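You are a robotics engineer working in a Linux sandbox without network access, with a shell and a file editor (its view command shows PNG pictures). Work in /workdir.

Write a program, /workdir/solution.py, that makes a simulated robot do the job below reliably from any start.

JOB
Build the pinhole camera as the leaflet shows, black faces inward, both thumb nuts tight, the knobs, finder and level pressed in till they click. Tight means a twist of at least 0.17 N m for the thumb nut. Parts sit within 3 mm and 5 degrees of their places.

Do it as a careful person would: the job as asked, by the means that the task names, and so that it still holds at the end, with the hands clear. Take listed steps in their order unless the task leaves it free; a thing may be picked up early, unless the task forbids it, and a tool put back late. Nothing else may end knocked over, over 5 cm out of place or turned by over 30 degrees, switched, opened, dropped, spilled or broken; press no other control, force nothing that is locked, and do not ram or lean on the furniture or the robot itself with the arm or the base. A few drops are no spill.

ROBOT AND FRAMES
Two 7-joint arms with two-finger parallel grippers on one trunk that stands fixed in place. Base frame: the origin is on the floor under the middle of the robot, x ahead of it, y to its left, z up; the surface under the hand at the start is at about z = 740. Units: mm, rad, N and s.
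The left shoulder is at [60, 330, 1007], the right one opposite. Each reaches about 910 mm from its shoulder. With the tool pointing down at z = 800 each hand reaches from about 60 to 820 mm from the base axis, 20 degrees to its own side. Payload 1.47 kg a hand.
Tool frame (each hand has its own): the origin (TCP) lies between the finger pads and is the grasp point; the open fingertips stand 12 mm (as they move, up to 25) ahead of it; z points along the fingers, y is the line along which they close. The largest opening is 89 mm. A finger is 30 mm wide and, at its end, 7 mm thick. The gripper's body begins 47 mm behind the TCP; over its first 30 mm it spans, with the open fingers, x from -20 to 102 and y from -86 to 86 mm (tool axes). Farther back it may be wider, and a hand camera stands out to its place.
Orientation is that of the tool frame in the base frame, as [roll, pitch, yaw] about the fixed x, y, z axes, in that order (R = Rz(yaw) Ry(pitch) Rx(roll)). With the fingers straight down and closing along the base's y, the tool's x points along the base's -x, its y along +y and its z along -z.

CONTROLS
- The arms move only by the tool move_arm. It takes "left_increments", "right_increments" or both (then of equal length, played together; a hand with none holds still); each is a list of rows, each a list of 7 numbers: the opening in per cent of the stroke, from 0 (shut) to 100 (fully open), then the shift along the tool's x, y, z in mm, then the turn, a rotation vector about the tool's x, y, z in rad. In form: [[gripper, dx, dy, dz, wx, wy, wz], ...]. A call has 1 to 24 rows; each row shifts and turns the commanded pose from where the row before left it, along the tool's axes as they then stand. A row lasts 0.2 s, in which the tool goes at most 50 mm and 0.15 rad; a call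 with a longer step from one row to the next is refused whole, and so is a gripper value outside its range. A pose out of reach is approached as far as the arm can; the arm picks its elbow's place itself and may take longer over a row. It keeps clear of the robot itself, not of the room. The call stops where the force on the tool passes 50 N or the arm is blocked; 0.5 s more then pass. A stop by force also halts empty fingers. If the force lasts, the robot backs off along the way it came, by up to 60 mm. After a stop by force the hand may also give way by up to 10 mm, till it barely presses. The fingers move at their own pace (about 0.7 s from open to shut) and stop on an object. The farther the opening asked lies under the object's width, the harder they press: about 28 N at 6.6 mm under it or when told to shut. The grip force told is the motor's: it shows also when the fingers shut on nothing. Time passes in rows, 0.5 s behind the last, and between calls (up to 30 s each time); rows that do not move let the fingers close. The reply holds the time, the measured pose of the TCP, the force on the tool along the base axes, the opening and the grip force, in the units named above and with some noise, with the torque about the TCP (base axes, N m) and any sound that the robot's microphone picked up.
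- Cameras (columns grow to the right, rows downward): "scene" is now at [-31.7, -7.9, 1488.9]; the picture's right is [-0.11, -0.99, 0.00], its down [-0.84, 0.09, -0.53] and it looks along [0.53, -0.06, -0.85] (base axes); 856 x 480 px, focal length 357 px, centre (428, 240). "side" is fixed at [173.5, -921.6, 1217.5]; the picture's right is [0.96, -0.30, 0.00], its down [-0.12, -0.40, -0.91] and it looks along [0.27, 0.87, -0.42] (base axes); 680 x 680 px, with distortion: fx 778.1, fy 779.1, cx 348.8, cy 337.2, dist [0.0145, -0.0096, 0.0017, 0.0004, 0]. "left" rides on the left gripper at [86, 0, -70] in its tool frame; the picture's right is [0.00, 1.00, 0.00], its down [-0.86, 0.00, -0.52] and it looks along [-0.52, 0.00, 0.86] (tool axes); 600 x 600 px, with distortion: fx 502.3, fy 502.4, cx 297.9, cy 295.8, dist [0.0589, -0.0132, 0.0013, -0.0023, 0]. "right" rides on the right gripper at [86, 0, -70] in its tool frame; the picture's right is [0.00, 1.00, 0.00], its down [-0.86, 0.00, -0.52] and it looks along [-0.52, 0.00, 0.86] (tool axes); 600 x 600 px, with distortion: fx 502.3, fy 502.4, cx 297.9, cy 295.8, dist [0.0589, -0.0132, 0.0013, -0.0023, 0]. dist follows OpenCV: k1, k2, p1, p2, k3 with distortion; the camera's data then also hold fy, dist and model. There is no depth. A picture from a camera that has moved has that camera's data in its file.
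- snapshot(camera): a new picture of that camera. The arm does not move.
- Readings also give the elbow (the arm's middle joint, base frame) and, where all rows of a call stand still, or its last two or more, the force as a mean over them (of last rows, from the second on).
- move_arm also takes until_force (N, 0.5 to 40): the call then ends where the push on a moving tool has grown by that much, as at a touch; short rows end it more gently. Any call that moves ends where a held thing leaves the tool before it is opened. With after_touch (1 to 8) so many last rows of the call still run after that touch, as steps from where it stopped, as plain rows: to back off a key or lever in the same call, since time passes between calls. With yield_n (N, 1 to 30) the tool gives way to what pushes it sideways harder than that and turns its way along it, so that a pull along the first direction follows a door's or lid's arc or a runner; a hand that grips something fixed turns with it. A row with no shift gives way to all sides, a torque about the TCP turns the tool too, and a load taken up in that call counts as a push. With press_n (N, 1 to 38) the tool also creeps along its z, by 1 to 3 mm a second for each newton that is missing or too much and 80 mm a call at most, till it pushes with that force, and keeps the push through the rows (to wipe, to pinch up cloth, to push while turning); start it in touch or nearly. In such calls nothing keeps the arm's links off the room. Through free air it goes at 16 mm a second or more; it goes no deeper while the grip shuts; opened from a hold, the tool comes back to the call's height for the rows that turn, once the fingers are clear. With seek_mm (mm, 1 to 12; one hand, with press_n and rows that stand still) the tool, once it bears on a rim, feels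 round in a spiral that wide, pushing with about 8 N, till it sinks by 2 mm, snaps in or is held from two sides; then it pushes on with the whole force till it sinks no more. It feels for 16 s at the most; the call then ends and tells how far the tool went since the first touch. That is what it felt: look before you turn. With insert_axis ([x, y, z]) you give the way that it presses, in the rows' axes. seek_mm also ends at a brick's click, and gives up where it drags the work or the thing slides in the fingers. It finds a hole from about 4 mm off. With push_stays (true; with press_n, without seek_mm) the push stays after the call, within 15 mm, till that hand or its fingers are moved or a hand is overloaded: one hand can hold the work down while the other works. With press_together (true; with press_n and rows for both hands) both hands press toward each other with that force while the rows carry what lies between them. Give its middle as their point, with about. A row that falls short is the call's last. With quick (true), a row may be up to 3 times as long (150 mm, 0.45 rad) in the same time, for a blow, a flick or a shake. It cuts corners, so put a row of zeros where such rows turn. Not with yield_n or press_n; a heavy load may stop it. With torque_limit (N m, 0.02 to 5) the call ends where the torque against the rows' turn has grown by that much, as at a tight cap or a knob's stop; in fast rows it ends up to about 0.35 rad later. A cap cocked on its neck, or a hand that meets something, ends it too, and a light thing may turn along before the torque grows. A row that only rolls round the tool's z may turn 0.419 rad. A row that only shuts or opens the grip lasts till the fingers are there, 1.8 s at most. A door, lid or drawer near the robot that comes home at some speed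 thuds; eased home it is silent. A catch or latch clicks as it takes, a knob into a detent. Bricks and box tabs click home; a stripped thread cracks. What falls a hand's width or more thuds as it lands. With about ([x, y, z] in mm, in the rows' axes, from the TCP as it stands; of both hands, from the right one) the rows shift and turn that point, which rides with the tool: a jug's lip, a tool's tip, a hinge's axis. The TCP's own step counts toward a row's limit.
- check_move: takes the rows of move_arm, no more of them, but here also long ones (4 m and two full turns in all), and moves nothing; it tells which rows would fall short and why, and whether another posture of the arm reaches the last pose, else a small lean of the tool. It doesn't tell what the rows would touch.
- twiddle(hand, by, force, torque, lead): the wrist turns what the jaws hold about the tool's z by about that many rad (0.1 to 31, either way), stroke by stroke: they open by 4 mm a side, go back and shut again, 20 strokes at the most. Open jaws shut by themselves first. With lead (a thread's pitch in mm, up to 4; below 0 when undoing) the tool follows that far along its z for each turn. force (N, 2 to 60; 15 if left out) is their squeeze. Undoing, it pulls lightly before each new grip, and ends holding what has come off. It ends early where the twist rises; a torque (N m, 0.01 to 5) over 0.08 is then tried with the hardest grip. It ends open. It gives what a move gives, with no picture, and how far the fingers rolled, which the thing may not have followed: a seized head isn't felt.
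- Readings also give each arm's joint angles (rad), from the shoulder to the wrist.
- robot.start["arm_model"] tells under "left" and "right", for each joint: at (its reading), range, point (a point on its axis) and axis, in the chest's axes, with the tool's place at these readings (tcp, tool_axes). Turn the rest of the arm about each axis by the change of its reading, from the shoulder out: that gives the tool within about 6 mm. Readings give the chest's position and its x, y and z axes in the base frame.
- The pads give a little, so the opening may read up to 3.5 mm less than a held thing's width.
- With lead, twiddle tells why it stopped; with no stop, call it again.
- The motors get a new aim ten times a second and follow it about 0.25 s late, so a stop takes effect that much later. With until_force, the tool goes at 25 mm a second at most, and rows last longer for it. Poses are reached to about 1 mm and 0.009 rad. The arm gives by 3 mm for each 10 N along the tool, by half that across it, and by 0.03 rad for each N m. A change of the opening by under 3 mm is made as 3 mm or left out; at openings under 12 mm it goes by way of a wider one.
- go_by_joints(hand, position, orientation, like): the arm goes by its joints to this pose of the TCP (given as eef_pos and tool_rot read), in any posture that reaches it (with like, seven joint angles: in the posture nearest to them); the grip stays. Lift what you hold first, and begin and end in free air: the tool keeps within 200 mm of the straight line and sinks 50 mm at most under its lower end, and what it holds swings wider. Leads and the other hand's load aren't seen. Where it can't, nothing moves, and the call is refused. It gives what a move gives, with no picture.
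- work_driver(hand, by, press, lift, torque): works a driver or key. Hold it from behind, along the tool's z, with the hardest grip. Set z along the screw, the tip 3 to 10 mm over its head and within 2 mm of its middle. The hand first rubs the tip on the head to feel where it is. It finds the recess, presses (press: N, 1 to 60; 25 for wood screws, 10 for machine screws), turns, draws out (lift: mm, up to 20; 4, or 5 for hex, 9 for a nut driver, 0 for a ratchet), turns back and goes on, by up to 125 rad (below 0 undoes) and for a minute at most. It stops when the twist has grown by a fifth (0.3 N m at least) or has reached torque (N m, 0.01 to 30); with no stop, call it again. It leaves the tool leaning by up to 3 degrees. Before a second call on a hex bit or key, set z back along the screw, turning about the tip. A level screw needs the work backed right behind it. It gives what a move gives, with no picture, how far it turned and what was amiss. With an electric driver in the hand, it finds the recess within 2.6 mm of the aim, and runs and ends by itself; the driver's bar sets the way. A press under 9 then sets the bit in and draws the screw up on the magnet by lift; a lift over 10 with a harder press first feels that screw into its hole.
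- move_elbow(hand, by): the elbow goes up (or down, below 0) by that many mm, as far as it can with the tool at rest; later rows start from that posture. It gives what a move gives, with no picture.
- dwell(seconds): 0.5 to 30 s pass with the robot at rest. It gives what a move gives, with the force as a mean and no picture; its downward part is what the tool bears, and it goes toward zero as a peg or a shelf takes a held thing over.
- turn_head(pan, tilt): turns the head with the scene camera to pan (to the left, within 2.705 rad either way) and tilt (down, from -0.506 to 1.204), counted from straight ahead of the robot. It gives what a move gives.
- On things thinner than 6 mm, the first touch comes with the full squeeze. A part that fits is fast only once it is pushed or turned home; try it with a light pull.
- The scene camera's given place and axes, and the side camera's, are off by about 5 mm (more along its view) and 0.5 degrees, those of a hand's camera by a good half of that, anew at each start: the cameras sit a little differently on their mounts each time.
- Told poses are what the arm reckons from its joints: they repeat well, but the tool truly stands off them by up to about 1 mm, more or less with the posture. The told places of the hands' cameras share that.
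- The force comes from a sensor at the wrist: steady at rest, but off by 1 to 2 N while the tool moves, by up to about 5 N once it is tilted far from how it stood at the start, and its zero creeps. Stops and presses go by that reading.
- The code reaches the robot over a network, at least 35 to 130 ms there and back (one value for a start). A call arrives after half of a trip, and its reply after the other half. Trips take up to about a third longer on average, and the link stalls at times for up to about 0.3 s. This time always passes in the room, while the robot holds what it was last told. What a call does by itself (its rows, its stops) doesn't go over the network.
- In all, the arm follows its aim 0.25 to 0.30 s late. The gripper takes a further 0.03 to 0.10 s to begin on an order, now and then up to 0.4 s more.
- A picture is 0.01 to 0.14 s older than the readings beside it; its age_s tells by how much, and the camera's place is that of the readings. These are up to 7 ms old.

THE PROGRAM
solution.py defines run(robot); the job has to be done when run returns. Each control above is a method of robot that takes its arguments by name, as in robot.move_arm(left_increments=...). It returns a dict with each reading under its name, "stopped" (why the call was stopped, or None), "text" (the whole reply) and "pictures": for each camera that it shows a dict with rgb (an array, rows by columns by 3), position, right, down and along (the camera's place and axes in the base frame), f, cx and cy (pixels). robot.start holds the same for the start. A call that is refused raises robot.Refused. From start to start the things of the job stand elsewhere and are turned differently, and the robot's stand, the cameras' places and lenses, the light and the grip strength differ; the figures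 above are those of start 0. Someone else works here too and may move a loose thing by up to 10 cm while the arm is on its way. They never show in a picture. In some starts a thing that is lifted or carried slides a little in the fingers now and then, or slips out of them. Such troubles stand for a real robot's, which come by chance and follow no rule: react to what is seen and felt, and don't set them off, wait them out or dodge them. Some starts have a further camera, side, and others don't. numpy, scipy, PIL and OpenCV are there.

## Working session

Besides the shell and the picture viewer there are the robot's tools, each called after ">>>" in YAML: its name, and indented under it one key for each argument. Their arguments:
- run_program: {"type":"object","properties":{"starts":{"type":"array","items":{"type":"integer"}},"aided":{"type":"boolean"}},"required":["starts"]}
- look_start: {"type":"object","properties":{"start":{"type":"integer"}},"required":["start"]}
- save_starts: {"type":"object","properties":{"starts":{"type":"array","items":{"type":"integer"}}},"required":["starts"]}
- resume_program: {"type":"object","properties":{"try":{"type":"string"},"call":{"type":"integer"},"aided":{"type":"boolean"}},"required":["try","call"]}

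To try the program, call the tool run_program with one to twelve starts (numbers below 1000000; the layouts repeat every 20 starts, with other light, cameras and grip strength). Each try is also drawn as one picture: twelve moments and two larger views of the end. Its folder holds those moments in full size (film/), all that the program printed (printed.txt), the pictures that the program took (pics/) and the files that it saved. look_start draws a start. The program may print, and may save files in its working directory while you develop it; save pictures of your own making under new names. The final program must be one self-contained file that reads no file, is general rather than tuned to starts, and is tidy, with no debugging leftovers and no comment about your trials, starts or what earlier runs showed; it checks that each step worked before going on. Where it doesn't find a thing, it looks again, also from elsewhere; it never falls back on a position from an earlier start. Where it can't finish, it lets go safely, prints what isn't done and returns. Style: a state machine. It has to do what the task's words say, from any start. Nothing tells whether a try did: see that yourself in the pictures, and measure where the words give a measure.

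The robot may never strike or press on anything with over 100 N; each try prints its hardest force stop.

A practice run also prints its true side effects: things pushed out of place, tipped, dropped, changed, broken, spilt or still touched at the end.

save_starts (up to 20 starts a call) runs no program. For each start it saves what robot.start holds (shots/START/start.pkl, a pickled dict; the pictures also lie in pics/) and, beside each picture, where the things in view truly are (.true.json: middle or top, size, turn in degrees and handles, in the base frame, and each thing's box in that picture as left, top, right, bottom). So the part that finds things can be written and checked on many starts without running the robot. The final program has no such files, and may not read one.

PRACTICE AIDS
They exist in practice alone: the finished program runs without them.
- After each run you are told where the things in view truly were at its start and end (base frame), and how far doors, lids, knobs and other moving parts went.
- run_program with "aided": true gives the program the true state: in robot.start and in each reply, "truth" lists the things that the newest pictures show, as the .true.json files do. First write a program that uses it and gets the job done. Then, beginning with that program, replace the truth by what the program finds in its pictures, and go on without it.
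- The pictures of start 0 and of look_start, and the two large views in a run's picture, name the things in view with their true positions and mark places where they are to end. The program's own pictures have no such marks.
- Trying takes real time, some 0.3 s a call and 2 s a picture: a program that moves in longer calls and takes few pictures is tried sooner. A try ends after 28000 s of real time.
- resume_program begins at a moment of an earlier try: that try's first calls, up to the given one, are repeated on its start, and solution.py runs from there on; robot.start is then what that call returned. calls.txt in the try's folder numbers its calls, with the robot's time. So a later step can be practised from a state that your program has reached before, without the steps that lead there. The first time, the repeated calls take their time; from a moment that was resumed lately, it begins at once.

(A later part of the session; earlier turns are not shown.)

```bash
cd /workdir/dev; cat p03_parts.py p07_route.py
```

```text
# ---------------------------------------------------------------- the kit
# A part's frame is that of the finished camera: x to the right as seen from the front, y to the
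# back, z up from the part's seat.

DECK, WALL, POST = 14.0, 70.0, 101.0
LID = DECK + WALL + 8.0
QUARTER = math.pi / 2
BOTH = (-1, 1)


def hole(x, y, z, diameter, axis=2, paint="black"):
    return (np.array([x, y, z], float), diameter, axis, paint)


def base_shape():
    solids = [box(179.1, 79.0, (0, DECK), "walnut"), box(139.4, 43.2, (DECK, DECK + 0.1), "black"),
              box(60.2, (-39.8, -39.5), (2, DECK - 2), "white")]
    pins = ((80, 13, 9.5, 3.4), (80, -13, 9.5, 3.4), (53, 0, 10, 3), (31, -15.2, 14, 2.5),
            (31, 2, 14, 2.5), (31, 16, 30, 2.6))
    for k in BOTH:
        solids += [cyl(d, (DECK, DECK + h), "brass", (k * x, y)) for x, y, h, d in pins]
        solids.append(cyl(5.5, (DECK, POST - 0.5), "steel", (k * 80, 0)))
    return Shape(solids)


def block_shape():
    solids = [box((-10, 5), 65.8, (0, WALL), "walnut"), box((5, 10), 43, (0, WALL), "walnut"),
              box((10, 10.1), 42, (2, WALL - 1), "black")]
    solids += [box((5, 10), (k * 28.5, k * 32.9), (0, WALL), "walnut") for k in BOTH]
    holes = [hole(0, 0, WALL, 7), hole(0, 0, 0, 7)] + [hole(0, k * 13, 0, 6) for k in BOTH]
    return Shape(solids, holes, step=2.0)


def panel_shape(front):
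    """A side panel, lined with black on its +y face; the front one has rails on both faces."""
    solids = [box(148.6, 5.8, (0, 69.7), "pine"), box(138, (2.9, 3.0), (2, 68.7), "black")]
    if not front:
        return Shape(solids, [hole(0, y, 35, 17, 1, "red") for y in (-2.9, 3.0)], step=2.0)
    for k, (way, paint) in itertools.product(BOTH, ((-1, "brass"), (1, "black"))):
        solids += [box((k * 15.5, k * 18.9), (way * 2.9, way * 7), (0, 66), paint),
                   box((k * 12, k * 18.9), (way * 7, way * 9), (0, 66), paint)]
    return Shape(solids, [hole(0, y, 35, 17.8, 1, "steel") for y in (-2.9, 3.0)], step=2.0)


def top_shape():
    holes = [hole(k * 80, 0, z, 7) for k in BOTH for z in (0, 8)]
    holes += [hole(k * 53, 0, z, 5.3) for k in BOTH for z in (0, 8)] + [hole(27.5, 0, 8, 5.3)]
    corners = [(4.55 * a, 4.55 * b, 8) for a, b in ((-1, -1), (1, -1), (1, 1), (-1, 1))]
    return Shape([box(180, 55.8, (0, 8), "walnut")], holes,
                 list(zip(corners, corners[1:] + corners[:1])), step=2.0)


def finder_shape():
    solids = [box(27.6, 18, (0, 4.5), "green"), box(27.6, 18, (23, 25.6), "green"),
              box(7.6, 7.6, (-5.3, 0), "steel")]
    solids += [box((k * 9.4, k * 13.8), 18, (4.5, 23), "green") for k in BOTH]
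    return Shape(solids, step=1.2)


def tube(layers, bore):
    """Coaxial cylinders (diameter, top, paint), one on the other, with a bore through them."""
    bottoms = [0] + [top for _, top, _ in layers]
    return Shape([cyl(d, (z, top), paint) for z, (d, top, paint) in zip(bottoms, layers)],
                 [hole(0, 0, 0, bore), hole(0, 0, bottoms[-1], bore)], step=1.5)


class Jaw:
    """A way to pinch a part: along its x (0) or y (1), over width, on faces that are rectangles
    (u0, u1, z0, z1), with the fingers aimed at one of the points aims (u, z)."""

    def __init__(self, axis, width, faces, aims, cost=0.0):
        self.axis, self.width, self.faces, self.aims, self.cost = axis, width, faces, aims, cost


class Kind:
    """A sort of thing.

    tints: the paints that show where it is. rests: how it can lie, as turns from upright; the
    first few (usual) are the likely ones, and stands are those in which it may be put down.
    spin: its likeness under turns about z (1, 2 or 0 for round). entry: heights over its seat
    where it meets something to go on or into; hosts names such parts. fall: how far over its
    seat it may be let go.
    """

    def __init__(self, name, shape, tints, rests=((0, 0, 0),), spin=1, ends_alike=False,
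                 jaws=(), entry=(), fall=0.0, usual=1, stands=((0, 0, 0),), hosts=()):
        self.name, self.shape, self.spin, self.jaws = name, shape, spin, jaws
        self.tints = [PAINT[t] for t in tints.split()]
        self.rests, self.usual = [rot(r) for r in rests], usual
        self.stands, self.hosts = [rot(r) for r in stands], hosts
        self.ends_alike, self.entry, self.fall = ends_alike, entry, fall

    def likenesses(self):
        """The poses in which it looks as it does at rest."""
        count = self.spin or 24
        spins = [turn(z=2 * math.pi * i / count) for i in range(count)]
        if self.ends_alike:
            spins += [shift(z=self.shape.hi[2]) @ turn(y=math.pi) @ S for S in spins]
        return spins


UPRIGHT, OVER = (0, 0, 0), (math.pi, 0, 0)
BACK, FACE = (-QUARTER, 0, 0), (QUARTER, 0, 0)
LEFT, RIGHT = (0, -QUARTER, 0), (0, QUARTER, 0)


def grid(*ranges):
    return list(itertools.product(*ranges))


def rod_jaw(width, height):
    return Jaw(1, width, [(-1, 1, 0, height)], grid((-7, 0), (height, height - 9, height / 2)))


def slab_jaws(axis, thickness, width, height):
    """Across a slab's faces at its top, or across its narrow sides."""
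    aims = [(0, height), (0, height - 10), (0, height / 2), (0, 12)]
    return (Jaw(axis, thickness, [(-width / 2, width / 2, 0, height)], aims[:2]),
            Jaw(1 - axis, width, [(-thickness / 2, thickness / 2, 0, height)], aims, 1.5))


RAILS = Jaw(0, 37.8, [(-9, -3, 0, 66), (3, 9, 0, 66)], grid((-15, -14, 14, 15), (44, 54)), 1.0)
KINDS = {kind.name: kind for kind in (
    Kind("rack", Shape([box(279.7, 209.7, (0, 22), "pine")], step=4), "pine"),
    Kind("tray", Shape([box(249.9, 209.8, (0, 18), "pine")],
                       [hole(x, -10, 18, d) for x, d in ((-95, 6), (-35, 6), (30, 9.4), (95, 6))],
                       step=4), "pine"),
    Kind("leaflet", Shape([box(423.8, (0, 2), (0, 303), "print")], step=8), "white",
         rests=((-math.radians(30), 0, 0),)),
    Kind("base", base_shape(), "walnut black"),
    Kind("roller", Shape([cyl(10.5, (0, 64), "steel")], [hole(0, 0, z, d, paint=paint) for z in (0, 64)
                                                        for d, paint in ((10.5, "white"), (4.7, "black"))], step=1.5), "white", (UPRIGHT, RIGHT), 0, True,
         [rod_jaw(10.5, 64)], (30,), 6),
    Kind("baffle", Shape([box(7.9, 28.8, (0, 68.5), "black")], step=1.5), "black",
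         (UPRIGHT, RIGHT, BACK), 2, False, slab_jaws(0, 8, 29, 68.5), (14,), 6),
    Kind("film roll", tube([(24.7, 1.5, "black"), (24.4, 23.5, "red"), (24.4, 41.5, "white"),
                            (24.4, 63.5, "red"), (24.7, 65, "steel")], 6.3),
         "red", (UPRIGHT, RIGHT), 0, True, [rod_jaw(25, 65)], (10,), 3),
    Kind("spool", tube([(25, 1.3, "white"), (12, 63.5, "white"), (25, 64.8, "white")], 6),
         "white", (UPRIGHT, RIGHT), 0, True,
         [Jaw(1, 25, [(-1, 1, 52, 65)], [(0, 65)]), Jaw(1, 12, [(-1, 1, 2, 63)], [(0, 36)], 1.0)],
         (10,), 3),
    Kind("end block", block_shape(), "walnut", (UPRIGHT, LEFT, RIGHT, BACK, FACE), 1, False,
         (Jaw(1, 66, [(-10, 10, 0, 70)], [(0, 70), (0, 58), (0, 35), (0, 12)]),
          Jaw(0, 20, [(-21, 21, 0, 70)], [(0, 70), (0, 35), (-33, 35), (33, 35)], 1.0)),
         (POST - DECK, 9.5), 2),
    Kind("front panel", panel_shape(True), "pine black", (UPRIGHT, BACK, FACE), 1, False,
         (Jaw(1, 18, [(-19, -12, 0, 66), (12, 19, 0, 66)], [(0, 70)]), RAILS), (WALL,), 2, usual=3,
         hosts=("end block",)),
    Kind("window panel", panel_shape(False), "pine black", (UPRIGHT, BACK, FACE), 1, False,
         [Jaw(1, 6, [(-74, 74, 0, 70)], [(0, 70)])], (WALL,), 2, hosts=("end block",)),
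    Kind("pinhole plate", Shape([box(29.9, 2.4, (0, 68.7), "brass")], step=1.5), "brass",
         (UPRIGHT, BACK), 2, False, slab_jaws(1, 2.5, 30, 68.7), (66,), 18, stands=(BACK,),
         hosts=("front panel",)),
    Kind("top plate", top_shape(), "walnut", (UPRIGHT, OVER), 1, False,
         [Jaw(1, 56, [(-90, 90, 0, 8)], [(0, 8), (-60, 4), (60, 4)])], (POST - DECK - WALL,), 1),
    Kind("thumb nut", Shape([cyl(25, (3.3, 14), "brass"), cyl(14, (0, 3.3), "brass")],
                            [hole(0, 0, 14, 7), hole(0, 0, 0, 7)], step=1.2), "brass",
         (UPRIGHT, (0, 0.85, 0), RIGHT, OVER), 0, False,
         [Jaw(1, 25, [(-1, 1, 3.3, 14)], grid((-4, -2, 0, 3, 6), (2, 5, 8, 11, 14)))],
         (POST - LID,), 0, stands=(UPRIGHT, RIGHT)),
    Kind("knob", Shape([cyl(24.4, (3, 15.8), "grey"), cyl(13.8, (0, 3), "grey"),
                        cyl(3.8, (-15, 0), "steel")], [hole(0, 0, 15.8, 23.1, paint="grey")], step=1.2), "grey",
         (RIGHT, OVER, (0, 1.05, 0)), 0, False,
         [Jaw(1, 24.4, [(-1, 1, 3, 15.8)], grid((-4, -2, 0, 3), (4, 7, 10, 13, 16))),
          Jaw(1, 4, [(-1, 1, -15, 0)], grid((-2, 0, 2), (-13, -11, -9, -7)))], (15,), 4, 3,
         stands=(RIGHT,), hosts=("top plate",)),
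    Kind("level", Shape([cyl(18, (0, 12.7), "steel"), cyl(4, (-5, 0), "steel")],
                        [hole(0, 0, 13.5, d, paint="lime") for d in (15.3, 7.6)], step=1.2), "lime",
         (UPRIGHT, RIGHT, OVER), 0, False, [Jaw(1, 18, [(-1, 1, 0, 12.7)], grid((-4, -2, 0, 3, 6), (0, 3, 6, 9, 12, 14)))],
         (5,), 1, stands=(RIGHT,), hosts=("top plate",)),
    Kind("finder", finder_shape(), "green", (BACK, UPRIGHT, RIGHT, OVER), 2, False,
         (Jaw(0, 28, [(-9, 9, 0, 25.7)], grid((-9, -6, -3, 0), (13, 17, 21, 25.7))),
          Jaw(1, 18, [(-13.5, 13.5, 0, 25.7)], grid((-8, -4, 0), (13, 19, 25.7)))), (5,), 2,
         stands=(BACK,), hosts=("top plate",)),
    Kind("shutter", Shape([box(29.6, 3.25, (0, 83.6), "blue"), box(29.6, 7.8, (83.6, 96), "blue")],
                          step=1.5), "blue", (UPRIGHT, BACK), 2, False,
         (Jaw(1, 8, [(-15, 15, 84, 96)], [(0, 96)]),
          Jaw(0, 30, [(-1.5, 1.5, 0, 84), (-4, 4, 84, 96)], [(0, 96), (0, 48)] + grid((-8, -7, 7, 8), (90, 96)), 1.5)),
         (66,), 6,
         stands=(BACK,), hosts=("front panel",)),
)}

# Where the kit's holders keep their parts, in the holder's frame.
SLOTS = {
    "rack": [("baffle", shift(x, -75, 4) @ turn(z=QUARTER)) for x in (-95, -15)]
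    + [("spool", shift(95, -75, 22)), ("front panel", shift(-50, 5, 4)),
       ("window panel", shift(-50, 80, 4)), ("pinhole plate", shift(95, 5, 4)),
       ("shutter", shift(95, 80, 4))],
    "tray": [("roller", shift(x, -75, 18)) for x in (35, 95)] + [("top plate", shift(0, 67.3, 28))],
}

# The leaflet's steps in their order: each part with its seat in the base's frame.
STEPS = (
    [("roller", shift(k * 31, 16, DECK)) for k in BOTH]
    + [("baffle", shift(k * 31, -6.6, DECK)) for k in BOTH]
    + [("film roll", shift(-53, 0, DECK)), ("spool", shift(53, 0, DECK)),
       ("end block", shift(-80, 0, DECK)), ("end block", shift(80, 0, DECK) @ turn(z=math.pi)),
       ("front panel", shift(0, -25, DECK)), ("window panel", shift(0, 25, DECK) @ turn(z=math.pi)),
       ("pinhole plate", shift(0, -20, DECK)), ("top plate", shift(0, 0, DECK + WALL))]
    + [("thumb nut", shift(k * 80, 0, LID)) for k in BOTH]
    + [("knob", shift(k * 53, 0, LID)) for k in BOTH]
    + [("level", shift(27.5, 0, LID)), ("finder", shift(0, 0, LID)), ("shutter", shift(0, -30, DECK))])


# ---------------------------------------------------------------- free space

class Obstacles:
    """Solids (shape, pose), with a box about each for a quick first test."""

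    def __init__(self, solids):
        self.solids = list(solids)
        self.middles = np.array([apply(T, shape.middle) for shape, T in self.solids]).reshape(-1, 3)
        self.halves = np.array([np.abs(T[:3, :3]) @ (shape.hi - shape.middle)
                                for shape, T in self.solids]).reshape(-1, 3)

    def room(self, points, radii, enough=20.0):
        """The least room between balls and the solids, counted up to enough."""
        lo, hi = (points - radii[:, None]).min(0) - enough, (points + radii[:, None]).max(0) + enough
        least = enough
        for k in np.flatnonzero(((self.middles + self.halves > lo) & (self.middles - self.halves < hi)).all(1)):
            shape, T = self.solids[k]
            local = (points - T[:3, 3]) @ T[:3, :3]
            x, y, z = (np.abs(local - shape.middle) - (shape.hi - shape.middle)).T
            near = np.maximum(np.maximum(x, y), z) - radii < least
            if near.any():
                least = min(least, float((shape.distance(local[near]) - radii[near]).min()))
        return least


def swept(poses, points, radii):
    """Balls of the tool frame at each of the poses."""
    return np.vstack([apply(T, points) for T in poses]), np.tile(radii, len(poses))


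def is_free(poses, balls, obstacles, margin=14.0):
    points, radii = swept(poses, *balls)
    return (points[:, 2] - radii).min() >= TABLE + margin and obstacles.room(points, radii, margin) >= margin


def cleared(T, balls, obstacles):
    """A pose raised till the hand is well clear of everything."""
    for lift in range(0, 250, 10):
        if is_free([raised(T, lift)], balls, obstacles, 15.0):
            return raised(T, lift)
    return raised(T, 150)


def swing(chain, start, q0, goal):
    """Poses from start to goal that turn the tool as the joints can, and the joints' last angles."""
    Q, strain = chain.solve([goal], q0)
    if not np.isfinite(strain[0]):
        return [], q0
    count = int(max(apart(start, goal)[0] / 70, np.abs(Q[0] - q0).max() / 0.35)) + 1
    shares = np.arange(1, count)[:, None] / count
    turns = chain.forward(q0 + shares * (Q[0] - q0))[0][:, :3, :3]
    places = start[:3, 3] + shares * (goal - start)[:3, 3]
    return [start] + [pose(p, R) for p, R in zip(places, turns)] + [goal], Q[0]


def routes(arm, goal, obstacles):
    """Paths up, across and down to goal that keep clear of obstacles, the lowest first."""
    balls = arm.balls()
    start, end = (cleared(T, balls, obstacles) for T in (arm.aim, goal))
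    straight = swing(arm.chain, start, arm.q, end)[0]
    arch = np.sin(np.linspace(0, math.pi, len(straight)))
    for pull, lift in sorted(itertools.product((0, 120), range(0, 300, 20)), key=sum) if straight else ():
        level = min(start[2, 3], end[2, 3]) + lift
        path = [shift(-pull * share, 0, max(level - T[2, 3], 0)) @ T for share, T in zip(arch, straight)]
        if is_free(path[:1] + [T for A, B in zip(path, path[1:]) for T in between(A, B, 3)], balls, obstacles):
            yield path + [goal]
```

```bash
cd /workdir/dev; cat p04_view.py p06_arm.py
```

```text
# ---------------------------------------------------------------- pictures and edge fitting

LINEAR = ((np.arange(256) / 255) ** 2.2).astype(np.float32)


class View:
    """One picture with its camera's pose; blinds are (shape, pose) that hide things in it."""

    def __init__(self, picture):
        self.rgb = np.asarray(picture["rgb"])
        axes = np.column_stack([picture["right"], picture["down"], picture["along"]])
        self.T, self.tool = pose(picture["position"], Rotation.from_matrix(axes).as_matrix()), None
        self.focal = np.array([picture["f"], picture.get("fy", picture["f"])], float)
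        self.centre = np.array([picture["cx"], picture["cy"]], float)
        self.dist = np.asarray(picture.get("dist", np.zeros(5)), float)
        self.size = np.array(self.rgb.shape[1::-1])
        self.blinds = []

    @property
    def eye(self):
        return self.T[:3, 3]

    def tones(self):
        """The picture in linear light, smoothed a little and scaled to a middle of one."""
        smooth = cv2.GaussianBlur(LINEAR[self.rgb], (0, 0), 0.7)
        return smooth / max(0.03, np.median(smooth[::8, ::8, 1]))

    def ridges(self):
        """For eight directions, how clear an edge with that normal is near each pixel (0 to 255)."""
        gx, gy = (cv2.Sobel(self.tones, -1, *order, scale=1 / 8) for order in ((1, 0), (0, 1)))
        xx, xy, yy = ((a * b).sum(2) for a, b in ((gx, gx), (gx, gy), (gy, gy)))
        scale = 50 / (self.tones.mean(2) + 0.06) ** 0.7
        slopes = [scale * np.sqrt(np.abs(c * c * xx + 2 * c * s * xy + s * s * yy))
                  for c, s in ((math.cos(k * math.pi / 8), math.sin(k * math.pi / 8)) for k in range(8))]
        clear = (np.maximum(slopes[k] - 1.3 * slopes[k - 4] - 1, 0) for k in range(8))
        return np.array([cv2.blur(cv2.dilate((255 * c / (c + 4)).astype(np.uint8), None), (3, 3)) for c in clear])

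    def bend(self, x, y):
        k1, k2, p1, p2, k3 = self.dist
        r2 = np.minimum(x * x + y * y, 2.0)
        k = 1 + r2 * (k1 + r2 * (k2 + r2 * k3))
        return (x * k + 2 * p1 * x * y + p2 * (r2 + 2 * x * x),
                y * k + p1 * (r2 + 2 * y * y) + 2 * p2 * x * y)

    def project(self, P):
        C = (np.asarray(P, float) - self.eye) @ self.T[:3, :3]
        depth = np.maximum(C[..., 2], 1.0)
        return np.stack(self.bend(C[..., 0] / depth, C[..., 1] / depth), -1) * self.focal + self.centre

    def rays(self, pixels):
        goal = (np.asarray(pixels, float) - self.centre) / self.focal
        q = goal.copy()
        for _ in range(4):
            q += goal - np.stack(self.bend(q[..., 0], q[..., 1]), -1)
        return np.concatenate([q, np.ones_like(q[..., :1])], -1) @ self.T[:3, :3].T

    def on_level(self, pixels, z):
        rays = self.rays(pixels)
        return self.eye + rays * ((z - self.eye[2]) / np.minimum(rays[..., 2], -1e-3))[..., None]

    def within(self, pixels, margin=4):
        return ((pixels >= margin) & (pixels < self.size - margin)).all(-1)

    def sees(self, P, solids=(), grow=0.0):
        """Which points lie in the picture with nothing of solids or the blinds before them."""
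        seen = self.within(self.project(P))
        rays = P - self.eye
        reach = 1 - 0.5 / np.linalg.norm(rays, axis=1)
        for group, margin in ((solids, grow), (self.blinds, 0.0)):
            for shape, T in group:
                eye = (self.eye - T[:3, 3]) @ T[:3, :3]
                seen &= shape.cast(eye, rays @ T[:3, :3], margin - 0.03)[0] > reach
        return seen

    def outline(self, shape, T, others=()):
        """The visible edge samples of a shape at pose T: points and tangents in its frame."""
        P, D = shape.edges(apply(inv(T), self.eye))
        W = apply(T, P)
        seen = self.sees(W, [(shape, T)])
        seen[seen] = self.sees(W[seen], others, 0.4)
        seen &= np.abs((unit(W - self.eye) * (D @ T[:3, :3].T)).sum(1)) < 0.985
        return P[seen], D[seen]

    def normals(self, W, D):
        """Pixels of world points and the unit normals there of edges that run along D."""
        pixels = self.project(W)
        along = unit(self.project(W + 0.2 * D) - pixels)
        return pixels, np.stack([-along[..., 1], along[..., 0]], -1)

    def steps(self, pixels, normals, reach):
        """Colour steps across each edge: the offsets and strengths of the four clearest."""
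        s = np.arange(-reach - 2, reach + 3, dtype=np.float32)
        along = np.stack([normals[:, 1], -normals[:, 0]], -1)
        profile = 0
        for side in (-1.3, 0.0, 1.3):
            at = ((pixels + side * along)[:, None] + s[:, None] * normals[:, None]).astype(np.float32)
            profile = profile + cv2.remap(self.tones, at, None, cv2.INTER_CUBIC,
                                          borderMode=cv2.BORDER_REPLICATE) / 3
        slope = np.linalg.norm(profile[:, 2:] - profile[:, :-2], axis=2) / 2
        before, here, after = slope[:, :-2], slope[:, 1:-1], slope[:, 2:]
        peak = (here >= before) & (here > after)
        offset = s[2:-2] + 0.5 * (before - after) / np.minimum(before - 2 * here + after, -1e-6)
        strength = np.where(peak, 50 * here / (np.abs(profile[:, 2:-2].mean(2)) + 0.06) ** 0.7, 0)
        best = np.argsort(-strength, 1)[:, :4]
        return np.take_along_axis(offset, best, 1), np.take_along_axis(strength, best, 1)


class Track:
    """A shape's edge samples in one view, with the steps found near them."""

    def __init__(self, view, shape, T, others, reach):
        self.view = view
        self.P, D = view.outline(shape, T, others)
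        if len(self.P):
            self.pixels, self.normals = view.normals(apply(T, self.P), D @ T[:3, :3].T)
            self.offsets, self.strengths = view.steps(self.pixels, self.normals, reach)

    def lengths(self):
        """How much of the picture's edges each sample stands for."""
        crowd = cKDTree(self.pixels).query(self.pixels, 12, distance_upper_bound=10)[0]
        return 1 / np.exp(-crowd ** 2 / 25).sum(1)

    def match(self, T, width):
        """World points, misses in pixels, weights, and how a miss grows with a point's shift."""
        view, W = self.view, apply(T, self.P)
        moved = ((view.project(W) - self.pixels) * self.normals).sum(1)
        misses = moved[:, None] - self.offsets
        clear = np.clip((self.strengths - EDGE_NOISE) / (2 * EDGE_NOISE), 0, 1)
        clear = clear * np.sqrt(self.strengths / (self.strengths.max(1, keepdims=True) + 1e-6))
        weights = clear / (1 + (misses / width) ** 2) ** 2
        pick = (np.arange(len(W)), weights.argmax(1))
        C = (W - view.eye) @ view.T[:3, :3]
        g = self.normals * view.focal / C[:, 2:]
        g = np.column_stack([g, -(g * C[:, :2]).sum(1) / C[:, 2]]) @ view.T[:3, :3].T
        return W, misses[pick], weights[pick], g


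EDGE_NOISE = 2.2
COARSE, FINE = (12, 7, 4, 3), (5, 3)


def snapped(shape, T, view, span, others=(), axes=((1, 0, 0), (0, 1, 0)), count=33):
    """How well a pose's edges lie on the picture's at the best shift along two axes, and that pose."""
    P, D = view.outline(shape, T, others)
    if len(P) < 10:
        return 0.0, T
    few = slice(None, None, 1 + len(P) // 150)
    W = apply(T, P[few])
    normals = view.normals(W, D[few] @ T[:3, :3].T)[1]
    directions = np.rint(np.arctan2(normals[:, 1], normals[:, 0]) * 8 / math.pi).astype(int) % 8
    steps = np.linspace(-span, span, count)
    shifts = np.array(list(itertools.product(steps, steps))) @ np.asarray(axes, float)
    u, v = np.clip(np.rint(view.project(W + shifts[:, None])), 0, view.size - 1).astype(int).T
    scores = view.ridges[directions[:, None], v, u].mean(0) - 10 * (shifts ** 2).sum(1) / span ** 2
    return scores.max(), pose(shifts[scores.argmax()]) @ T


def snap(*arguments):
    return snapped(*arguments)[1]


def twist(step, frame, about):
    """The world motion for a step (shift, turn) along the axes of frame about a point."""
    R = rot(frame @ step[3:])
    return pose(about - R @ about + frame @ step[:3], R)


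def fit(shape, T, views, freedom, frame=np.eye(3), about=None, others=(), reaches=FINE):
    """Fits a shape's pose to the edges in views.

    freedom holds the spreads allowed for shifts along and turns about the axes of frame.
    Returns the pose, the share of its edges that the pictures bear out, and the evidence for it:
    the length of the edges seen less that of those missed, with edges that overlap counted once.
    """
    about = apply(T, shape.middle) if about is None else about
    stiffness = 1 / np.maximum(np.asarray(freedom, float), 1e-6) ** 2
    start, total, tracks = T, np.zeros(6), []
    for reach in reaches:
        tracks = [t for t in (Track(v, shape, T, others, reach) for v in views) if len(t.P)]
        if not tracks:
            return start, 0.0, 0
        for width in (0.7 * reach, 0.45 * reach, 0.3 * reach):
            H, b = np.diag(stiffness), stiffness * total
            for track in tracks:
                W, miss, weight, g = track.match(T, width)
                J = np.hstack([g @ frame, cross(W - about - frame @ total[:3], g) @ frame])
                weight = weight / (0.5 * width) ** 2 / 3
                H, b = H + (J.T * weight) @ J, b + J.T @ (weight * miss)
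            total = total - np.linalg.solve(H, b)
            T = twist(total, frame, about) @ start
    weights = np.concatenate([t.match(T, 1.5)[2] for t in tracks])
    return T, float(weights.mean()), float((weights - 0.3) @ np.concatenate([t.lengths() for t in tracks]))


def calibrate(shape, T, views, mount, offsets):
    """Fits how a hand's camera sits on its mount to views of a thing that stands on the table.

    offsets are the shifts of the camera that lay the thing roughly on its picture in each view.
    Returns the camera's pose in the tool frame, the thing's pose and the share of edges borne out.
    """
    spreads = [3.5] * 3 + [0.006] * 3 + [10, 10, 0.4, 0.002, 0.002, 0.06] + [0.4] * 3 * len(views)
    stiffness = 1 / np.array(spreads) ** 2
    start, about, total = T, T[:3, 3], np.concatenate([np.zeros(12), *offsets])
    for view, offset in zip(views, offsets):
        view.T = pose(offset) @ view.tool @ mount
    for reach in (9, 7) + FINE:
        tracks = [(k, Track(view, shape, T, (), reach)) for k, view in enumerate(views)]
        tracks = [(k, track) for k, track in tracks if len(track.P)]
        for width in (0.7 * reach, 0.45 * reach, 0.3 * reach):
            H, b = np.diag(stiffness), stiffness * total
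            for k, track in tracks:
                W, miss, weight, g = track.match(T, width)
                R, J = track.view.T[:3, :3], np.zeros((len(W), len(spreads)))
                J[:, :6] = -np.hstack([g @ R, cross(W - track.view.eye, g) @ R])
                J[:, 6:12] = np.hstack([g, cross(W - about, g)])
                J[:, 12 + 3 * k:15 + 3 * k] = -g
                weight = weight / (0.5 * width) ** 2 / 3
                H, b = H + (J.T * weight) @ J, b + J.T @ (weight * miss)
            total = total - np.linalg.solve(H, b)
            error, T = pose(total[:3], rot(total[3:6])), twist(total[6:12], np.eye(3), about) @ start
            for view, offset in zip(views, total[12:].reshape(-1, 3)):
                view.T = pose(offset) @ view.tool @ mount @ error
    return mount @ error, T, float(np.mean([t.match(T, 1.5)[2].mean() for _, t in tracks] or 0.0))


# ---------------------------------------------------------------- arms

STROKE = 88.8
DOWN = np.diag([-1.0, 1.0, -1.0])


class Trouble(Exception):
    """Something did not go as it should."""


def tip_at(gap):
    """How far the fingertips stand ahead of the TCP at an opening."""
    lean = (35.465 - (STROKE - gap) / 2) / 55
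    return 55 * math.sqrt(1 - lean * lean) - 30.04


@functools.lru_cache(maxsize=64)
def hand_balls(gap):
    """The hand at an opening as balls in the tool frame: middles and radii."""
    balls = []
    for back, side in itertools.product((0, 2.5, 5, 8, 12, 16, 21, 27, 34, 42), BOTH):
        wide = min(16.0, 12 + 0.8 * back)
        thick = float(np.interp(back, (0, 12, 20, 45), (7, 8.5, 15, 26)))
        rim = [(x, y) for x in np.linspace(-wide, wide, 9) for y in (0, thick)]
        rim += [(k * wide, y * thick) for k in BOTH for y in (0.33, 0.67)]
        balls += [(x, side * (gap / 2 + y), tip_at(gap) - back, 0) for x, y in rim]
    balls += [(0, y * (gap / 2 + 24), -66, 20) for y in np.linspace(-1, 1, 7)]
    balls += [(0, k * (gap / 2 + 22), tip_at(gap) - 58, 18) for k in BOTH]
    balls += [(84, k * 10, -70, 22) for k in BOTH] + [(0, k * 20, -105, 42) for k in BOTH]
    balls += [(55, 0, -100, 24), (0, 0, -150, 46), (0, 0, -200, 50), (0, 0, -245, 55)]
    balls = np.array(balls)
    return balls[:, :3], balls[:, 3]


@functools.lru_cache(maxsize=64)
def finger_shape(gap):
    """What the fingers hide from the hand's own camera."""
    tip = tip_at(gap) + 1.2
    layers = ((0, 14, 8.5), (14, 40, 17), (40, 70, 42))
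    return Shape([box(35, (k * max(gap / 2 - 1.6, gap / 4), k * (gap / 2 + thick)), (tip - far, tip - near), "black")
                  for k in BOTH for near, far, thick in layers], step=50)


def between(A, B, count):
    """Poses at even steps from A, which is left out, to B."""
    swing = rotvec(A[:3, :3].T @ B[:3, :3])
    return [pose(A[:3, 3] + t * (B[:3, 3] - A[:3, 3]), A[:3, :3] @ rot(t * swing))
            for t in np.arange(1, count + 1) / count]


def raised(T, by):
    return shift(z=by) @ T


class Chain:
    """An arm's kinematics, from the robot's own model of its joints."""

    def __init__(self, model, chest):
        self.at, self.limits = np.array(model["at"]), np.array(model["range"])
        self.points = apply(chest, model["point"])
        self.axes = unit(np.array(model["axis"]) @ chest[:3, :3].T)
        self.tool = chest @ pose(model["tcp"], Rotation.from_matrix(
            np.array(model["tool_axes"]).T).as_matrix())
        self.skews = np.array([cross(axis, np.eye(3)).T for axis in self.axes])

    def forward(self, Q):
        """For rows of joint angles: the tool's poses, and each joint's point and axis."""
        T = np.tile(np.eye(4), (len(Q), 1, 1))
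        step, points, axes = T.copy(), [], []
        for point, axis, K, angle in zip(self.points, self.axes, self.skews, (Q - self.at).T):
            points.append(T[:, :3, :3] @ point + T[:, :3, 3])
            axes.append(T[:, :3, :3] @ axis)
            angle = angle[:, None, None]
            step[:, :3, :3] = np.eye(3) + np.sin(angle) * K + (1 - np.cos(angle)) * (K @ K)
            step[:, :3, 3] = point - step[:, :3, :3] @ point
            T = T @ step
        return T @ self.tool, np.stack(points, 1), np.stack(axes, 1)

    def room(self, Q):
        return np.minimum(Q - self.limits[:, 0], self.limits[:, 1] - Q)

    def solve(self, goals, seed):
        """Joint angles for each goal and how awkward they are (inf where it isn't reached)."""
        goals = np.asarray(goals)
        Q = np.tile(seed, (len(goals), 1))
        for _ in range(24):
            T, points, axes = self.forward(Q)
            z = T[:, :3, 2]
            miss = np.hstack([(goals[:, :3, 3] - T[:, :3, 3]) / 300, goals[:, :3, 2] - z])
            ease = np.clip(self.room(Q) / 0.3, 0.15, 1)
            J = ease[..., None] * np.concatenate([cross(axes, T[:, None, :3, 3] - points) / 300,
                                                  cross(axes, z[:, None])], 2)
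            step = ease * (J @ np.linalg.solve(J.transpose(0, 2, 1) @ J + 5e-4 * np.eye(6),
                                               miss[..., None]))[..., 0]
            step /= np.maximum(np.abs(step).max(1, keepdims=True) / 0.25, 1)
            Q = np.clip(Q + step, self.limits[:, 0] + 0.03, self.limits[:, 1] - 0.03)
        T, _, axes = self.forward(Q)
        x, goal_x = T[:, :3, 0], goals[:, :3, 0]
        Q[:, 6] = wrap(Q[:, 6] + np.arctan2((cross(x, goal_x) * axes[:, 6]).sum(1), (x * goal_x).sum(1)))
        room = self.room(Q)
        elbow = np.linalg.norm(points[:, 5] - points[:, 0], axis=1)
        strain = (6 * np.maximum(0.5 - room[:, 6], 0) + 6 * np.maximum(0.45 - Q[:, 5], 0)
                  + 0.05 * np.maximum(elbow - 615, 0) + 2 * np.maximum(np.abs(Q[:, 4]) - 1.3, 0))
        reached = (np.abs(miss).max(1) < 2e-3) & (room[:, 6] > 0.08)
        return Q, np.where(reached, strain, np.inf)

    def forearm(self, q):
        """Balls along the wrist and the forearm."""
        points = self.forward(q[None])[1][0]
        share = np.linspace(0, 0.8, 5)[:, None]
        return points[5] + share * (points[3] - points[5]), np.full(5, 58.0)


class Arm:
    """One arm with its hand and camera.

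    T is the measured pose and aim the commanded one. mount is the camera's pose in the tool frame;
    load is the shape in the fingers, load_width wide, with its pose in that frame.
    """

    def __init__(self, rig, hand):
        start = rig.robot.start
        self.rig, self.hand, self.side = rig, hand, 1 if hand == "left" else -1
        chest = pose(start["chest position"], np.array(start["chest axes"]).T)
        self.chain = Chain(start["arm_model"][hand], chest)
        self.read(start)
        self.aim, self.grip, self.parked, self.stopped = self.T, 100.0, False, None
        self.load, self.load_width = None, 0.0
        self.mount = inv(self.T) @ View(start["pictures"][hand]).T

    def read(self, reply):
        def reading(name):
            return np.array(reply[f"{self.hand}_{name}"], float)

        self.T = pose(reading("eef_pos"), Rotation.from_euler("xyz", reading("tool_rot")).as_matrix())
        self.q, self.force = reading("joint angles"), reading("ft_force")
        self.gap = float(reading("finger_gap"))

    def rows(self, path, stride, swing):
        rows, here = [], self.aim
        for goal in path:
            far, angle = apart(here, goal)
            for T in between(here, goal, math.ceil(max(far / stride, angle / swing) - 1e-4)):
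                step, here = inv(here) @ T, T
                rows.append([self.grip, *step[:3, 3].tolist(), *rotvec(step).tolist()])
        return rows

    def call(self, name, **arguments):
        """Runs a control that leaves the commanded pose about where the tool ends."""
        reply, self.parked = self.rig.call(name, **arguments), False
        self.stopped = reply["stopped"]
        turned = apart(self.aim, self.T)[1] > 0.015
        self.aim = self.T if turned else pose(self.T[:3, 3], self.aim[:3, :3])
        if self.load and self.gap < self.load_width - 1.6:
            self.load = None
            raise Trouble("the part has slipped out of the fingers")
        return reply

    def play(self, rows, **options):
        return self.call("move_arm", **{self.hand + "_increments": rows}, **options)

    def follow(self, path, stride=46.0, swing=0.145, rest=0, **options):
        """Moves through the poses of path; tells whether it came to the end unstopped."""
        still = [[self.grip] + [0.0] * 6]
        rows = self.rows(path, stride, swing) + still * rest or still
        calls = math.ceil(len(rows) / 24)
        for part in np.array_split(np.array(rows), calls):
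            if self.play(part.tolist(), **options)["stopped"]:
                return False
        far, angle = apart(path[-1], self.T)
        if far < 2.5 and angle < 0.02:
            self.aim = path[-1]
        return far < 6 and angle < 0.05

    def reaches(self, path):
        """Asks the robot whether the arm can follow a path from where it is."""
        rows = self.rows(path, 1e3, 2.0) or [[self.grip] + [0.0] * 6]
        try:
            reply = self.rig.robot.check_move(**{self.hand + "_increments": rows})
        except self.rig.robot.Refused:
            return False
        return not any("fall short" in key for key in reply)

    def settle(self, goal, point=(0, 0, 0), within=0.55):
        """Brings the tool to goal, most exactly at a point that is given in the tool frame."""
        for _ in range(4):
            miss = apply(goal, point) - apply(self.T, point)
            swing = rotvec(goal[:3, :3] @ self.T[:3, :3].T)
            swing = np.where(np.abs(swing) > 0.0058, swing, 0)
            if np.abs(miss).max() < within and not swing.any():
                return
            R = rot(swing)
            miss -= (R - np.eye(3)) @ self.T[:3, :3] @ point
            aim = pose(self.aim[:3, 3] + np.round(miss), R @ self.aim[:3, :3])
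            self.follow([aim], stride=10, swing=0.05, rest=1)

    def set_gap(self, gap):
        aim, self.grip = self.aim, min(100.0, max(0.0, 100 * gap / STROKE))
        self.play([[self.grip] + [0.0] * 6])
        self.aim = aim

    def viewpoint(self, target, far, heading, lean=0.0):
        """The tool's pose for the camera to see target. The camera stands out from the hand toward
        heading; with no lean it looks straight down, and with a lean it looks back at the hand's side."""
        camera = pose(target) @ turn(z=heading - QUARTER) @ turn(x=math.pi - lean) @ shift(z=-far)
        return camera @ inv(self.mount)

    def look(self):
        view = View(self.rig.robot.snapshot(camera=self.hand)["pictures"][self.hand])
        view.T, view.tool = self.T @ self.mount, self.T
        view.blinds = [(finger_shape(round(self.gap)), view.tool)]
        return view

    def balls(self):
        """The hand, as it is about to be opened, and its load as balls in the tool frame."""
        points, radii = hand_balls(round(max(self.gap, self.grip * STROKE / 100)))
        few = (radii > 0) | (np.arange(len(radii)) % 3 == 0)
        held = apply(self.load[1], self.load[0].points[::4]) if self.load else np.zeros((0, 3))
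        return np.vstack([points[few], held]), np.concatenate([radii[few], np.zeros(len(held))])


class Rig:
    """The robot, with the newest readings of both arms and whether a click has been heard."""

    def __init__(self, robot):
        self.robot, self.clicked = robot, False
        self.arms = [Arm(self, hand) for hand in HANDS]

    def call(self, name, **arguments):
        reply = getattr(self.robot, name)(**arguments)
        for arm in self.arms:
            arm.read(reply)
        self.clicked |= any(sound in str(reply.get("heard")) for sound in ("snap", "click"))
        return reply
```

```bash
cd /workdir/dev; cat p05_find.py off.py st.sh pv.py
```

```text
# ---------------------------------------------------------------- finding things by colour

#COLOURS
LEVELS, STRAY, VOID = 64, 0.4, -1


def hues(linear, mat):
    """Log ratios of red and blue to green, and log brightness, all against the mat's colour."""
    logs = np.log(linear / mat + 0.05)
    return np.stack([logs[..., 0] - logs[..., 1], logs[..., 2] - logs[..., 1], logs[..., 1]], -1)


def mat_colour(rgb):
    pixels = LINEAR[rgb[::4, ::4]].reshape(-1, 3)
    r, g, b = pixels.T
    green = (g > 1.25 * r) & (g > 1.05 * b) & (g > 0.02)
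    return np.median(pixels[green], 0) if green.sum() > 200 else np.array([0.10, 0.17, 0.11])


class Reading:
    """A view read by its colours, against a backdrop of the table and the things already known."""

    def __init__(self, view, table=None, solids=()):
        self.view = view
        r, g, b = (view.rgb.astype(np.int32) * LEVELS >> 8).transpose(2, 0, 1)
        cells = (r * LEVELS + g) * LEVELS + b
        present = np.bincount(cells.ravel(), minlength=LEVELS ** 3) > 0
        self.cells = (np.cumsum(present) - 1).astype(np.uint16)[cells]
        colours = (np.column_stack(np.unravel_index(np.flatnonzero(present), (LEVELS,) * 3)) + 0.5) / LEVELS
        features = hues(colours ** 2.2, mat_colour(view.rgb))[:, None]
        self.odds = np.zeros((len(colours), len(PAINT)), np.float32)
        for name, blobs in COLOURS.items():
            share, middle, spread = np.hsplit(np.array(blobs), (1, 4))
            density = np.exp(-0.5 * (((features - middle) / spread) ** 2).sum(2)) / spread.prod(1)
            self.odds[:, PAINT[name]] = density @ share[:, 0] / STRAY
        rows, columns = np.mgrid[0:view.size[1]:2, 0:view.size[0]:2]
        self.rays = view.rays(np.stack([columns, rows], -1)).astype(np.float32)
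        self.depth = (TABLE - view.eye[2]) / np.minimum(self.rays[..., 2], -1e-3)
        self.ground = (view.eye[:2] + self.rays[..., :2] * self.depth[..., None]).astype(np.float32)
        self.paint = np.zeros(self.depth.shape, np.int8)
        for shape, T in view.blinds:
            self.cover(shape, T, VOID)
        if table is not None:
            self.keep_to(table)
        for shape, T in solids:
            self.cover(shape, T)

    def keep_to(self, table):
        self.paint[(self.paint == PAINT["mat"]) & (margin_in(table, self.ground) < 0)] = VOID

    def cover(self, shape, T, paint=None, grow=0.0):
        """Adds a solid to the backdrop."""
        corners = apply(T, list(itertools.product(*zip(shape.lo - grow, shape.hi + grow))))
        pixels = np.clip(self.view.project(corners) / 2, -4, 1e4)
        (u0, v0), (u1, v1) = np.maximum(pixels.min(0) - 3, 0).astype(int), pixels.max(0).astype(int) + 5
        for top in range(v0, min(v1, len(self.rays)), 40):
            window = np.s_[top:min(top + 40, v1), u0:u1]
            rays = self.rays[window]
            if rays.size:
                far, paints = shape.cast(apply(inv(T), self.view.eye), rays.reshape(-1, 3) @ T[:3, :3], grow)
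                far, paints = far.reshape(rays.shape[:2]), paints.reshape(rays.shape[:2])
                nearer = far < self.depth[window]
                self.depth[window][nearer] = far[nearer]
                self.paint[window][nearer] = paints[nearer] if paint is None else paint

    def _gain(self, cells, paint, behind):
        own, other = self.odds[cells, paint], self.odds[cells, behind]
        return (own - other - 0.5) / (own + other + 1)

    def gains(self, paints):
        """At half size, how much better than the backdrop one of paints explains each pixel."""
        gain = np.max([self._gain(self.cells[::2, ::2], paint, self.paint) for paint in paints], 0)
        return np.where(self.paint == VOID, 0, gain).astype(np.float32)

    def unexplained(self):
        return (self.odds[self.cells[::2, ::2], self.paint] < 0.3) & (self.paint == PAINT["mat"])

    def score(self, shape, poses, thin=1, swell=1.0):
        """For each pose of a shape: the gain summed over its picture, and that picture's area.
        Steel counts only where it faces up: elsewhere it mirrors what lies around it."""
        view = self.view
        P, N, paints = (column[::thin] for column in shape.skin)
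        P = shape.middle + swell * (P - shape.middle)
        local = inv(view.T) @ poses
        C = (local[:, :3, :3] @ P.T + local[:, :3, 3:]).astype(np.float32)
        eyes = -(local[:, :3, 3:].transpose(0, 2, 1) @ local[:, :3, :3])[:, 0]
        facing = (eyes @ N.T - (N * P).sum(1)) * thin * swell ** 2
        owner, point = np.nonzero((facing > 0) & (C[:, 2] > 20))
        x, y, z = C[owner, :, point].T
        pixels = np.rint(np.stack(view.bend(x / z, y / z), -1) * view.focal + view.centre).astype(int)
        inside = view.within(pixels, 0)
        u, v = np.clip(pixels, 0, view.size - 1).T
        behind = self.paint[v // 2, u // 2]
        counts = inside & (behind != VOID) & (behind != paints[point]) & (z < self.depth[v // 2, u // 2] + 6)
        counts &= (paints[point] != PAINT["steel"]) | ((poses[:, 2, :3] @ unit(N).T)[owner, point] > 0.5)
        area = counts * facing[owner, point] * view.focal.prod() / z ** 3
        gain = self._gain(self.cells[v, u], paints[point], behind)
        return np.array([np.bincount(owner, weights, len(poses)) for weights in (gain * area, area)])


def margin_in(outline, points):
    """How far inside a convex outline points lie."""
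    sides = unit(np.roll(outline, -1, 0) - outline)
    inward = np.column_stack([-sides[:, 1], sides[:, 0]]).astype(np.float32)
    return (points @ inward.T - (outline * inward).sum(1).astype(np.float32)).min(-1)


def table_outline(readings):
    """The convex outline of the mat that the readings show."""
    points = []
    for reading in readings:
        mat = (reading.odds[reading.cells[::2, ::2], PAINT["mat"]] > 20) & (reading.paint != VOID)
        mat = cv2.morphologyEx(mat.astype(np.uint8), cv2.MORPH_OPEN, np.ones((5, 5), np.uint8))
        points.append(reading.ground[(mat > 0) & (np.abs(reading.ground) < 1500).all(2)])
    hull = cv2.convexHull(np.vstack(points))
    return cv2.approxPolyDP(hull, 6, True)[:, 0].astype(float)


def seeds(kind, readings, count, floor):
    """The likeliest places for a kind's middle, by its tints."""
    found = []
    size = np.sort(kind.shape.hi - kind.shape.lo)
    height = kind.shape.lowest(kind.rests[0]) + kind.rests[0][2] @ kind.shape.middle
    for reading in readings:
        scale = reading.view.focal[0] / 2 / np.median(reading.depth)
        sigma = max(0.8, 0.2 * math.sqrt(size[1] * size[2]) * scale)
        small = min(1.0, 3 / sigma)
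        gain = cv2.resize(np.maximum(reading.gains(kind.tints), -0.15), None, fx=small, fy=small,
                          interpolation=cv2.INTER_AREA)
        gain = cv2.GaussianBlur(gain, (0, 0), sigma * small)
        wide = int(3 * sigma * small) | 1
        rows, columns = np.nonzero((gain >= cv2.dilate(gain, np.ones((wide, wide), np.uint8))) & (gain > 0.04))
        pixels = (np.column_stack([columns, rows]) + 0.5) * 2 / small - 1
        cells = tuple(np.minimum(pixels, reading.view.size - 1).T[::-1].astype(int) // 2)
        behind = reading.view.eye + reading.rays[cells] * reading.depth[cells][:, None]
        under = np.minimum(floor(behind[:, :2]), behind[:, 2] + 8)
        found += zip(gain[rows, columns], reading.view.on_level(pixels, np.maximum(under, TABLE) + height))
    chosen = []
    for _, place in sorted(found, key=lambda item: -item[0]):
        if len(chosen) < count and all(norm(place - other) > 0.7 * size[1] for other in chosen):
            chosen.append(place)
    return chosen


def total_score(shape, poses, readings, thin=1, swell=1.0):
    return sum(reading.score(shape, np.asarray(poses), thin, swell) for reading in readings)


def nudge(shape, T, reading, span=16.0, count=17):
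    """The shift across the line of sight that lays a shape best on its colours."""
    steps = np.linspace(-span, span, count)
    grid = np.array(list(itertools.product(steps, steps))) @ reading.view.T[:3, :2].T
    return grid[reading.score(shape, np.array([pose(d) @ T for d in grid]))[0].argmax()]


def search(kind, readings, place, floor, keep):
    """The poses at rest about a place that explain the colours best, each with its oddness."""
    shape, turns, states, rests = kind.shape, [], [], []
    for number, rest in enumerate(kind.rests):
        on_end = abs(rest[2, 2]) > 0.99
        count = 1 if kind.spin == 0 and on_end else 16
        turns.append(pose((0, 0, shape.lowest(rest) + rest[2] @ shape.middle), rest) @ pose(-shape.middle))
        for k in range(count // 2 if kind.spin == 2 and on_end else count):
            states.append((place[0], place[1], 2 * math.pi * k / count))
            rests.append(number)
    turns, states, rests = np.array(turns), np.array(states), np.array(rests)

    def poses(states, turns):
        T = np.tile(np.eye(4), states.shape[:-1] + (1, 1))
        T[..., 0, 0] = T[..., 1, 1] = np.cos(states[..., 2])
        T[..., 1, 0], T[..., 0, 1] = np.sin(states[..., 2]), -np.sin(states[..., 2])
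        T[..., :2, 3], T[..., 2, 3] = states[..., :2], floor(states[..., :2])
        return T @ turns

    moves = np.vstack([np.zeros(3), np.eye(3), -np.eye(3)]) * (0.22 * shape.radius, 0.22 * shape.radius, 0.25)
    for sweep in range(14):
        axes = poses(states, np.eye(4))[:, :3, :3]
        trials = states[:, None] + 0.79 ** sweep * moves @ axes.transpose(0, 2, 1)
        gain = total_score(shape, poses(trials, turns[rests, None]).reshape(-1, 4, 4), readings,
                           5 if sweep < 4 else 3 if sweep < 9 else 1)[0].reshape(len(states), -1)
        states, gain = trials[np.arange(len(states)), gain.argmax(1)], gain.max(1)
        firsts, others = [], []
        for k in np.argsort(0.15 * (rests >= kind.usual) * np.abs(gain) - gain):
            kin = [j for j in firsts + others if rests[j] == rests[k]]
            if all(abs(wrap(states[k, 2] - states[j, 2])) > 0.15 for j in kin):
                (firsts if len(kin) < keep // 5 else others).append(k)
        chosen = (firsts + others)[:max(keep, int(len(states) * 0.75))]
        states, rests = states[chosen], rests[chosen]
    return list(zip(poses(states, turns[rests]), rests >= kind.usual))[:keep]


def search_edges(kind, view, place, floor, others):
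    """The poses at rest, about the line of sight to a place, that lie best on the edges."""
    shape = kind.shape
    for number, rest in enumerate(kind.rests):
        centre = view.on_level(view.project(place), floor + shape.lowest(rest) + rest[2] @ shape.centroid)
        yaws = np.arange(1 if kind.spin == 0 and abs(rest[2, 2]) > 0.99 else 24) * math.pi / 12
        tried = [snapped(shape, pose(centre, rot(yaw * UP) @ rest) @ pose(-shape.centroid), view, 5, others, count=17)
                 for yaw in yaws]
        for _, T in sorted(tried, key=lambda item: -item[0])[:4]:
            yield T, number >= kind.usual


class Find:
    """A pose for a kind, refined on the edges, with how well the pictures bear it out."""

    def __init__(self, kind, T, readings, others=(), odd=False, lean=0.002):
        shape, views = kind.shape, [reading.view for reading in readings]
        loose = max(3.0, 0.05 * shape.radius)
        self.kind, self.odd = kind, odd
        self.T, self.support, self.evidence = fit(
            shape, T, views, (loose, loose, 0.03 + 10 * lean, lean, lean, 2 * loose / shape.radius),
            others=near_to(others, shape, T), reaches=COARSE if loose > 4 else COARSE[1:])
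        self.middle = apply(self.T, shape.middle)
        self.gain, self.area = total_score(shape, [self.T], readings)[:, 0]
        gain, area = total_score(shape, [self.T], readings, swell=1.35)[:, 0]
        self.purity = self.gain / max(self.area, 30)
        self.halo = (gain - self.gain) / max(area - self.area, 30)
        self.merit = self.purity + self.support - 0.6 * max(self.halo + 0.4, 0)


def near_to(solids, shape, T, within=90.0):
    middle = apply(T, shape.middle)
    return [(other, U) for other, U in solids
            if other.distance(apply(inv(U), middle)[None])[0] < shape.radius + within]


def best_of(finds):
    """Of several readings of one thing, that which explains most."""
    area, evidence = max(find.area for find in finds) + 1, max(max(find.evidence for find in finds), 5)
    return max(finds, key=lambda find: find.gain / area + find.support + 0.25 * find.evidence / evidence
               - 0.1 * find.odd)


def told_apart(first, second, views, others):
    """Of two finds that look much alike, that whose own edges, which the other lacks, are seen."""
    if abs(first.merit - second.merit) > 0.25:
        return best_of([first, second])
    reach, width = (3, 1.5) if first.kind.spin else (4, 7.0)
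    finds, shares = (first, second), [0.0, 0.0]
    for view in views:
        tracks = [Track(view, find.kind.shape, find.T, others, reach) for find in finds]
        for k in (0, 1) if all(len(track.P) for track in tracks) else ():
            own = np.linalg.norm(tracks[k].pixels[:, None] - tracks[1 - k].pixels, axis=2).min(1) > reach + 2
            shares[k] += (tracks[k].match(finds[k].T, width)[2][own] - 0.3).sum()
    note("told apart", shares)  #D
    return second if shares[1] > shares[0] else first


def clutter_in(reading):
    """Round stand-ins for the large things in a picture that nothing known explains."""
    cell, corner = 4.0, np.array([0.0, -1000.0])
    rows, columns = np.mgrid[0:300, 0:500]
    ground = np.dstack([corner[0] + cell * rows, corner[1] + cell * columns, np.full(rows.shape, TABLE)])
    seen = cv2.remap(reading.unexplained().astype(np.uint8),
                     (reading.view.project(ground) / 2).astype(np.float32), None, cv2.INTER_NEAREST)
    large = cv2.morphologyEx(seen, cv2.MORPH_OPEN, cv2.getStructuringElement(cv2.MORPH_ELLIPSE, (11, 11)))
    for outline in cv2.findContours(large, cv2.RETR_EXTERNAL, cv2.CHAIN_APPROX_SIMPLE)[0]:
        (column, row), radius = cv2.minEnclosingCircle(outline)
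        yield corner + cell * np.array([row, column]), cell * radius


# offline access to a checkpoint:  from off import *; job=ck('013_start3',2)
import os,sys
QUIET="-q" in sys.argv; sys.argv=[a for a in sys.argv if a!="-q"]; os.chdir('/tmp'); sys.path.insert(0,'/workdir/dev')
os.system('python /workdir/dev/build.py >/dev/null') if '-b' in sys.argv else None
exec(compile(open('/workdir/solution.py').read(),'/workdir/solution.py','exec'))
np.set_printoptions(precision=2,suppress=True,linewidth=160)
def note(*a): QUIET or print(*map(_f,a))
class _R:
    start=None; Refused=KeyError
    def check_move(self,**k): return {}
def ck(run,step):
    j=restore(_R(),f'/workdir/runs/{run}/ck{step:02d}.pkl'); j.step=step; return j
def checkpoint(j): pass
#!/bin/bash
# per-step retries and verify supports
for r in "$@"; do echo -n "$r: "; awk '/^CHECKPOINT/{if(n!="")printf "%s%s r%d %s| ",n,s,r,v; n=substr($4,1,4); r=0; v=""; s=""} /^retry/{r++} /^plan.*STAGE/{s=s"S"} /^verify/{v=$(NF-1)} /^TROUBLE|^CRASH/{s=s"!"} END{printf "%s%s r%d %s\n",n,s,r,v}' /workdir/runs/$r/log.txt; done
# usage: pv.py rundir n1 n2 ... [-s scale] [-raw]: overlay montage of saved views -> ../v/a.png
from lib0 import *
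import sys,glob
def getv(run,n):
    p=glob.glob(f'{D}/../runs/{run}/v{int(n):03d}_*.pkl')[0]
    d,items=pickle.load(open(p,'rb')); v=View.__new__(View); v.__dict__.update(d); v.rgb=cv2.imdecode(d['rgb'],1)[...,::-1].copy()
    if d['gap']: v.blinds=[(finger_shape(round(d['gap'])),v.tool)]
    return v,[(Shape(*a),T) for a,T in items],os.path.basename(p)[:-4]
if __name__=='__main__':
    a=sys.argv[1:]; raw='-raw' in a; full='-full' in a; a=[x for x in a if x[0]!='-']; ims=[]; run=None
    for x in a:
        if 'start' in x: run=x; continue
        v,items,name=getv(run,x); sh,T=items[0]; c=apply(T,sh.middle); u=np.clip(v.project(c),60,540); r=int(max(60,min(300,1.35*sh.radius*502/norm(c-v.eye))))
        if full: u=np.array([300,300]); r=300
        x0,y0=[int(np.clip(q-r,0,600-2*r)) for q in u]; S=480 if len(a)<=7 else 360
        im=overlay(v,[] if raw else items,(x0,y0,x0+2*r,y0+2*r),S/(2*r)); cv2.putText(im,run[-7:]+' '+name,(2,12),0,.45,(255,255,0)); ims.append(im)
    mont(ims,min(len(ims),3 if len(ims)<=6 else 4),'../v/a.png')
```

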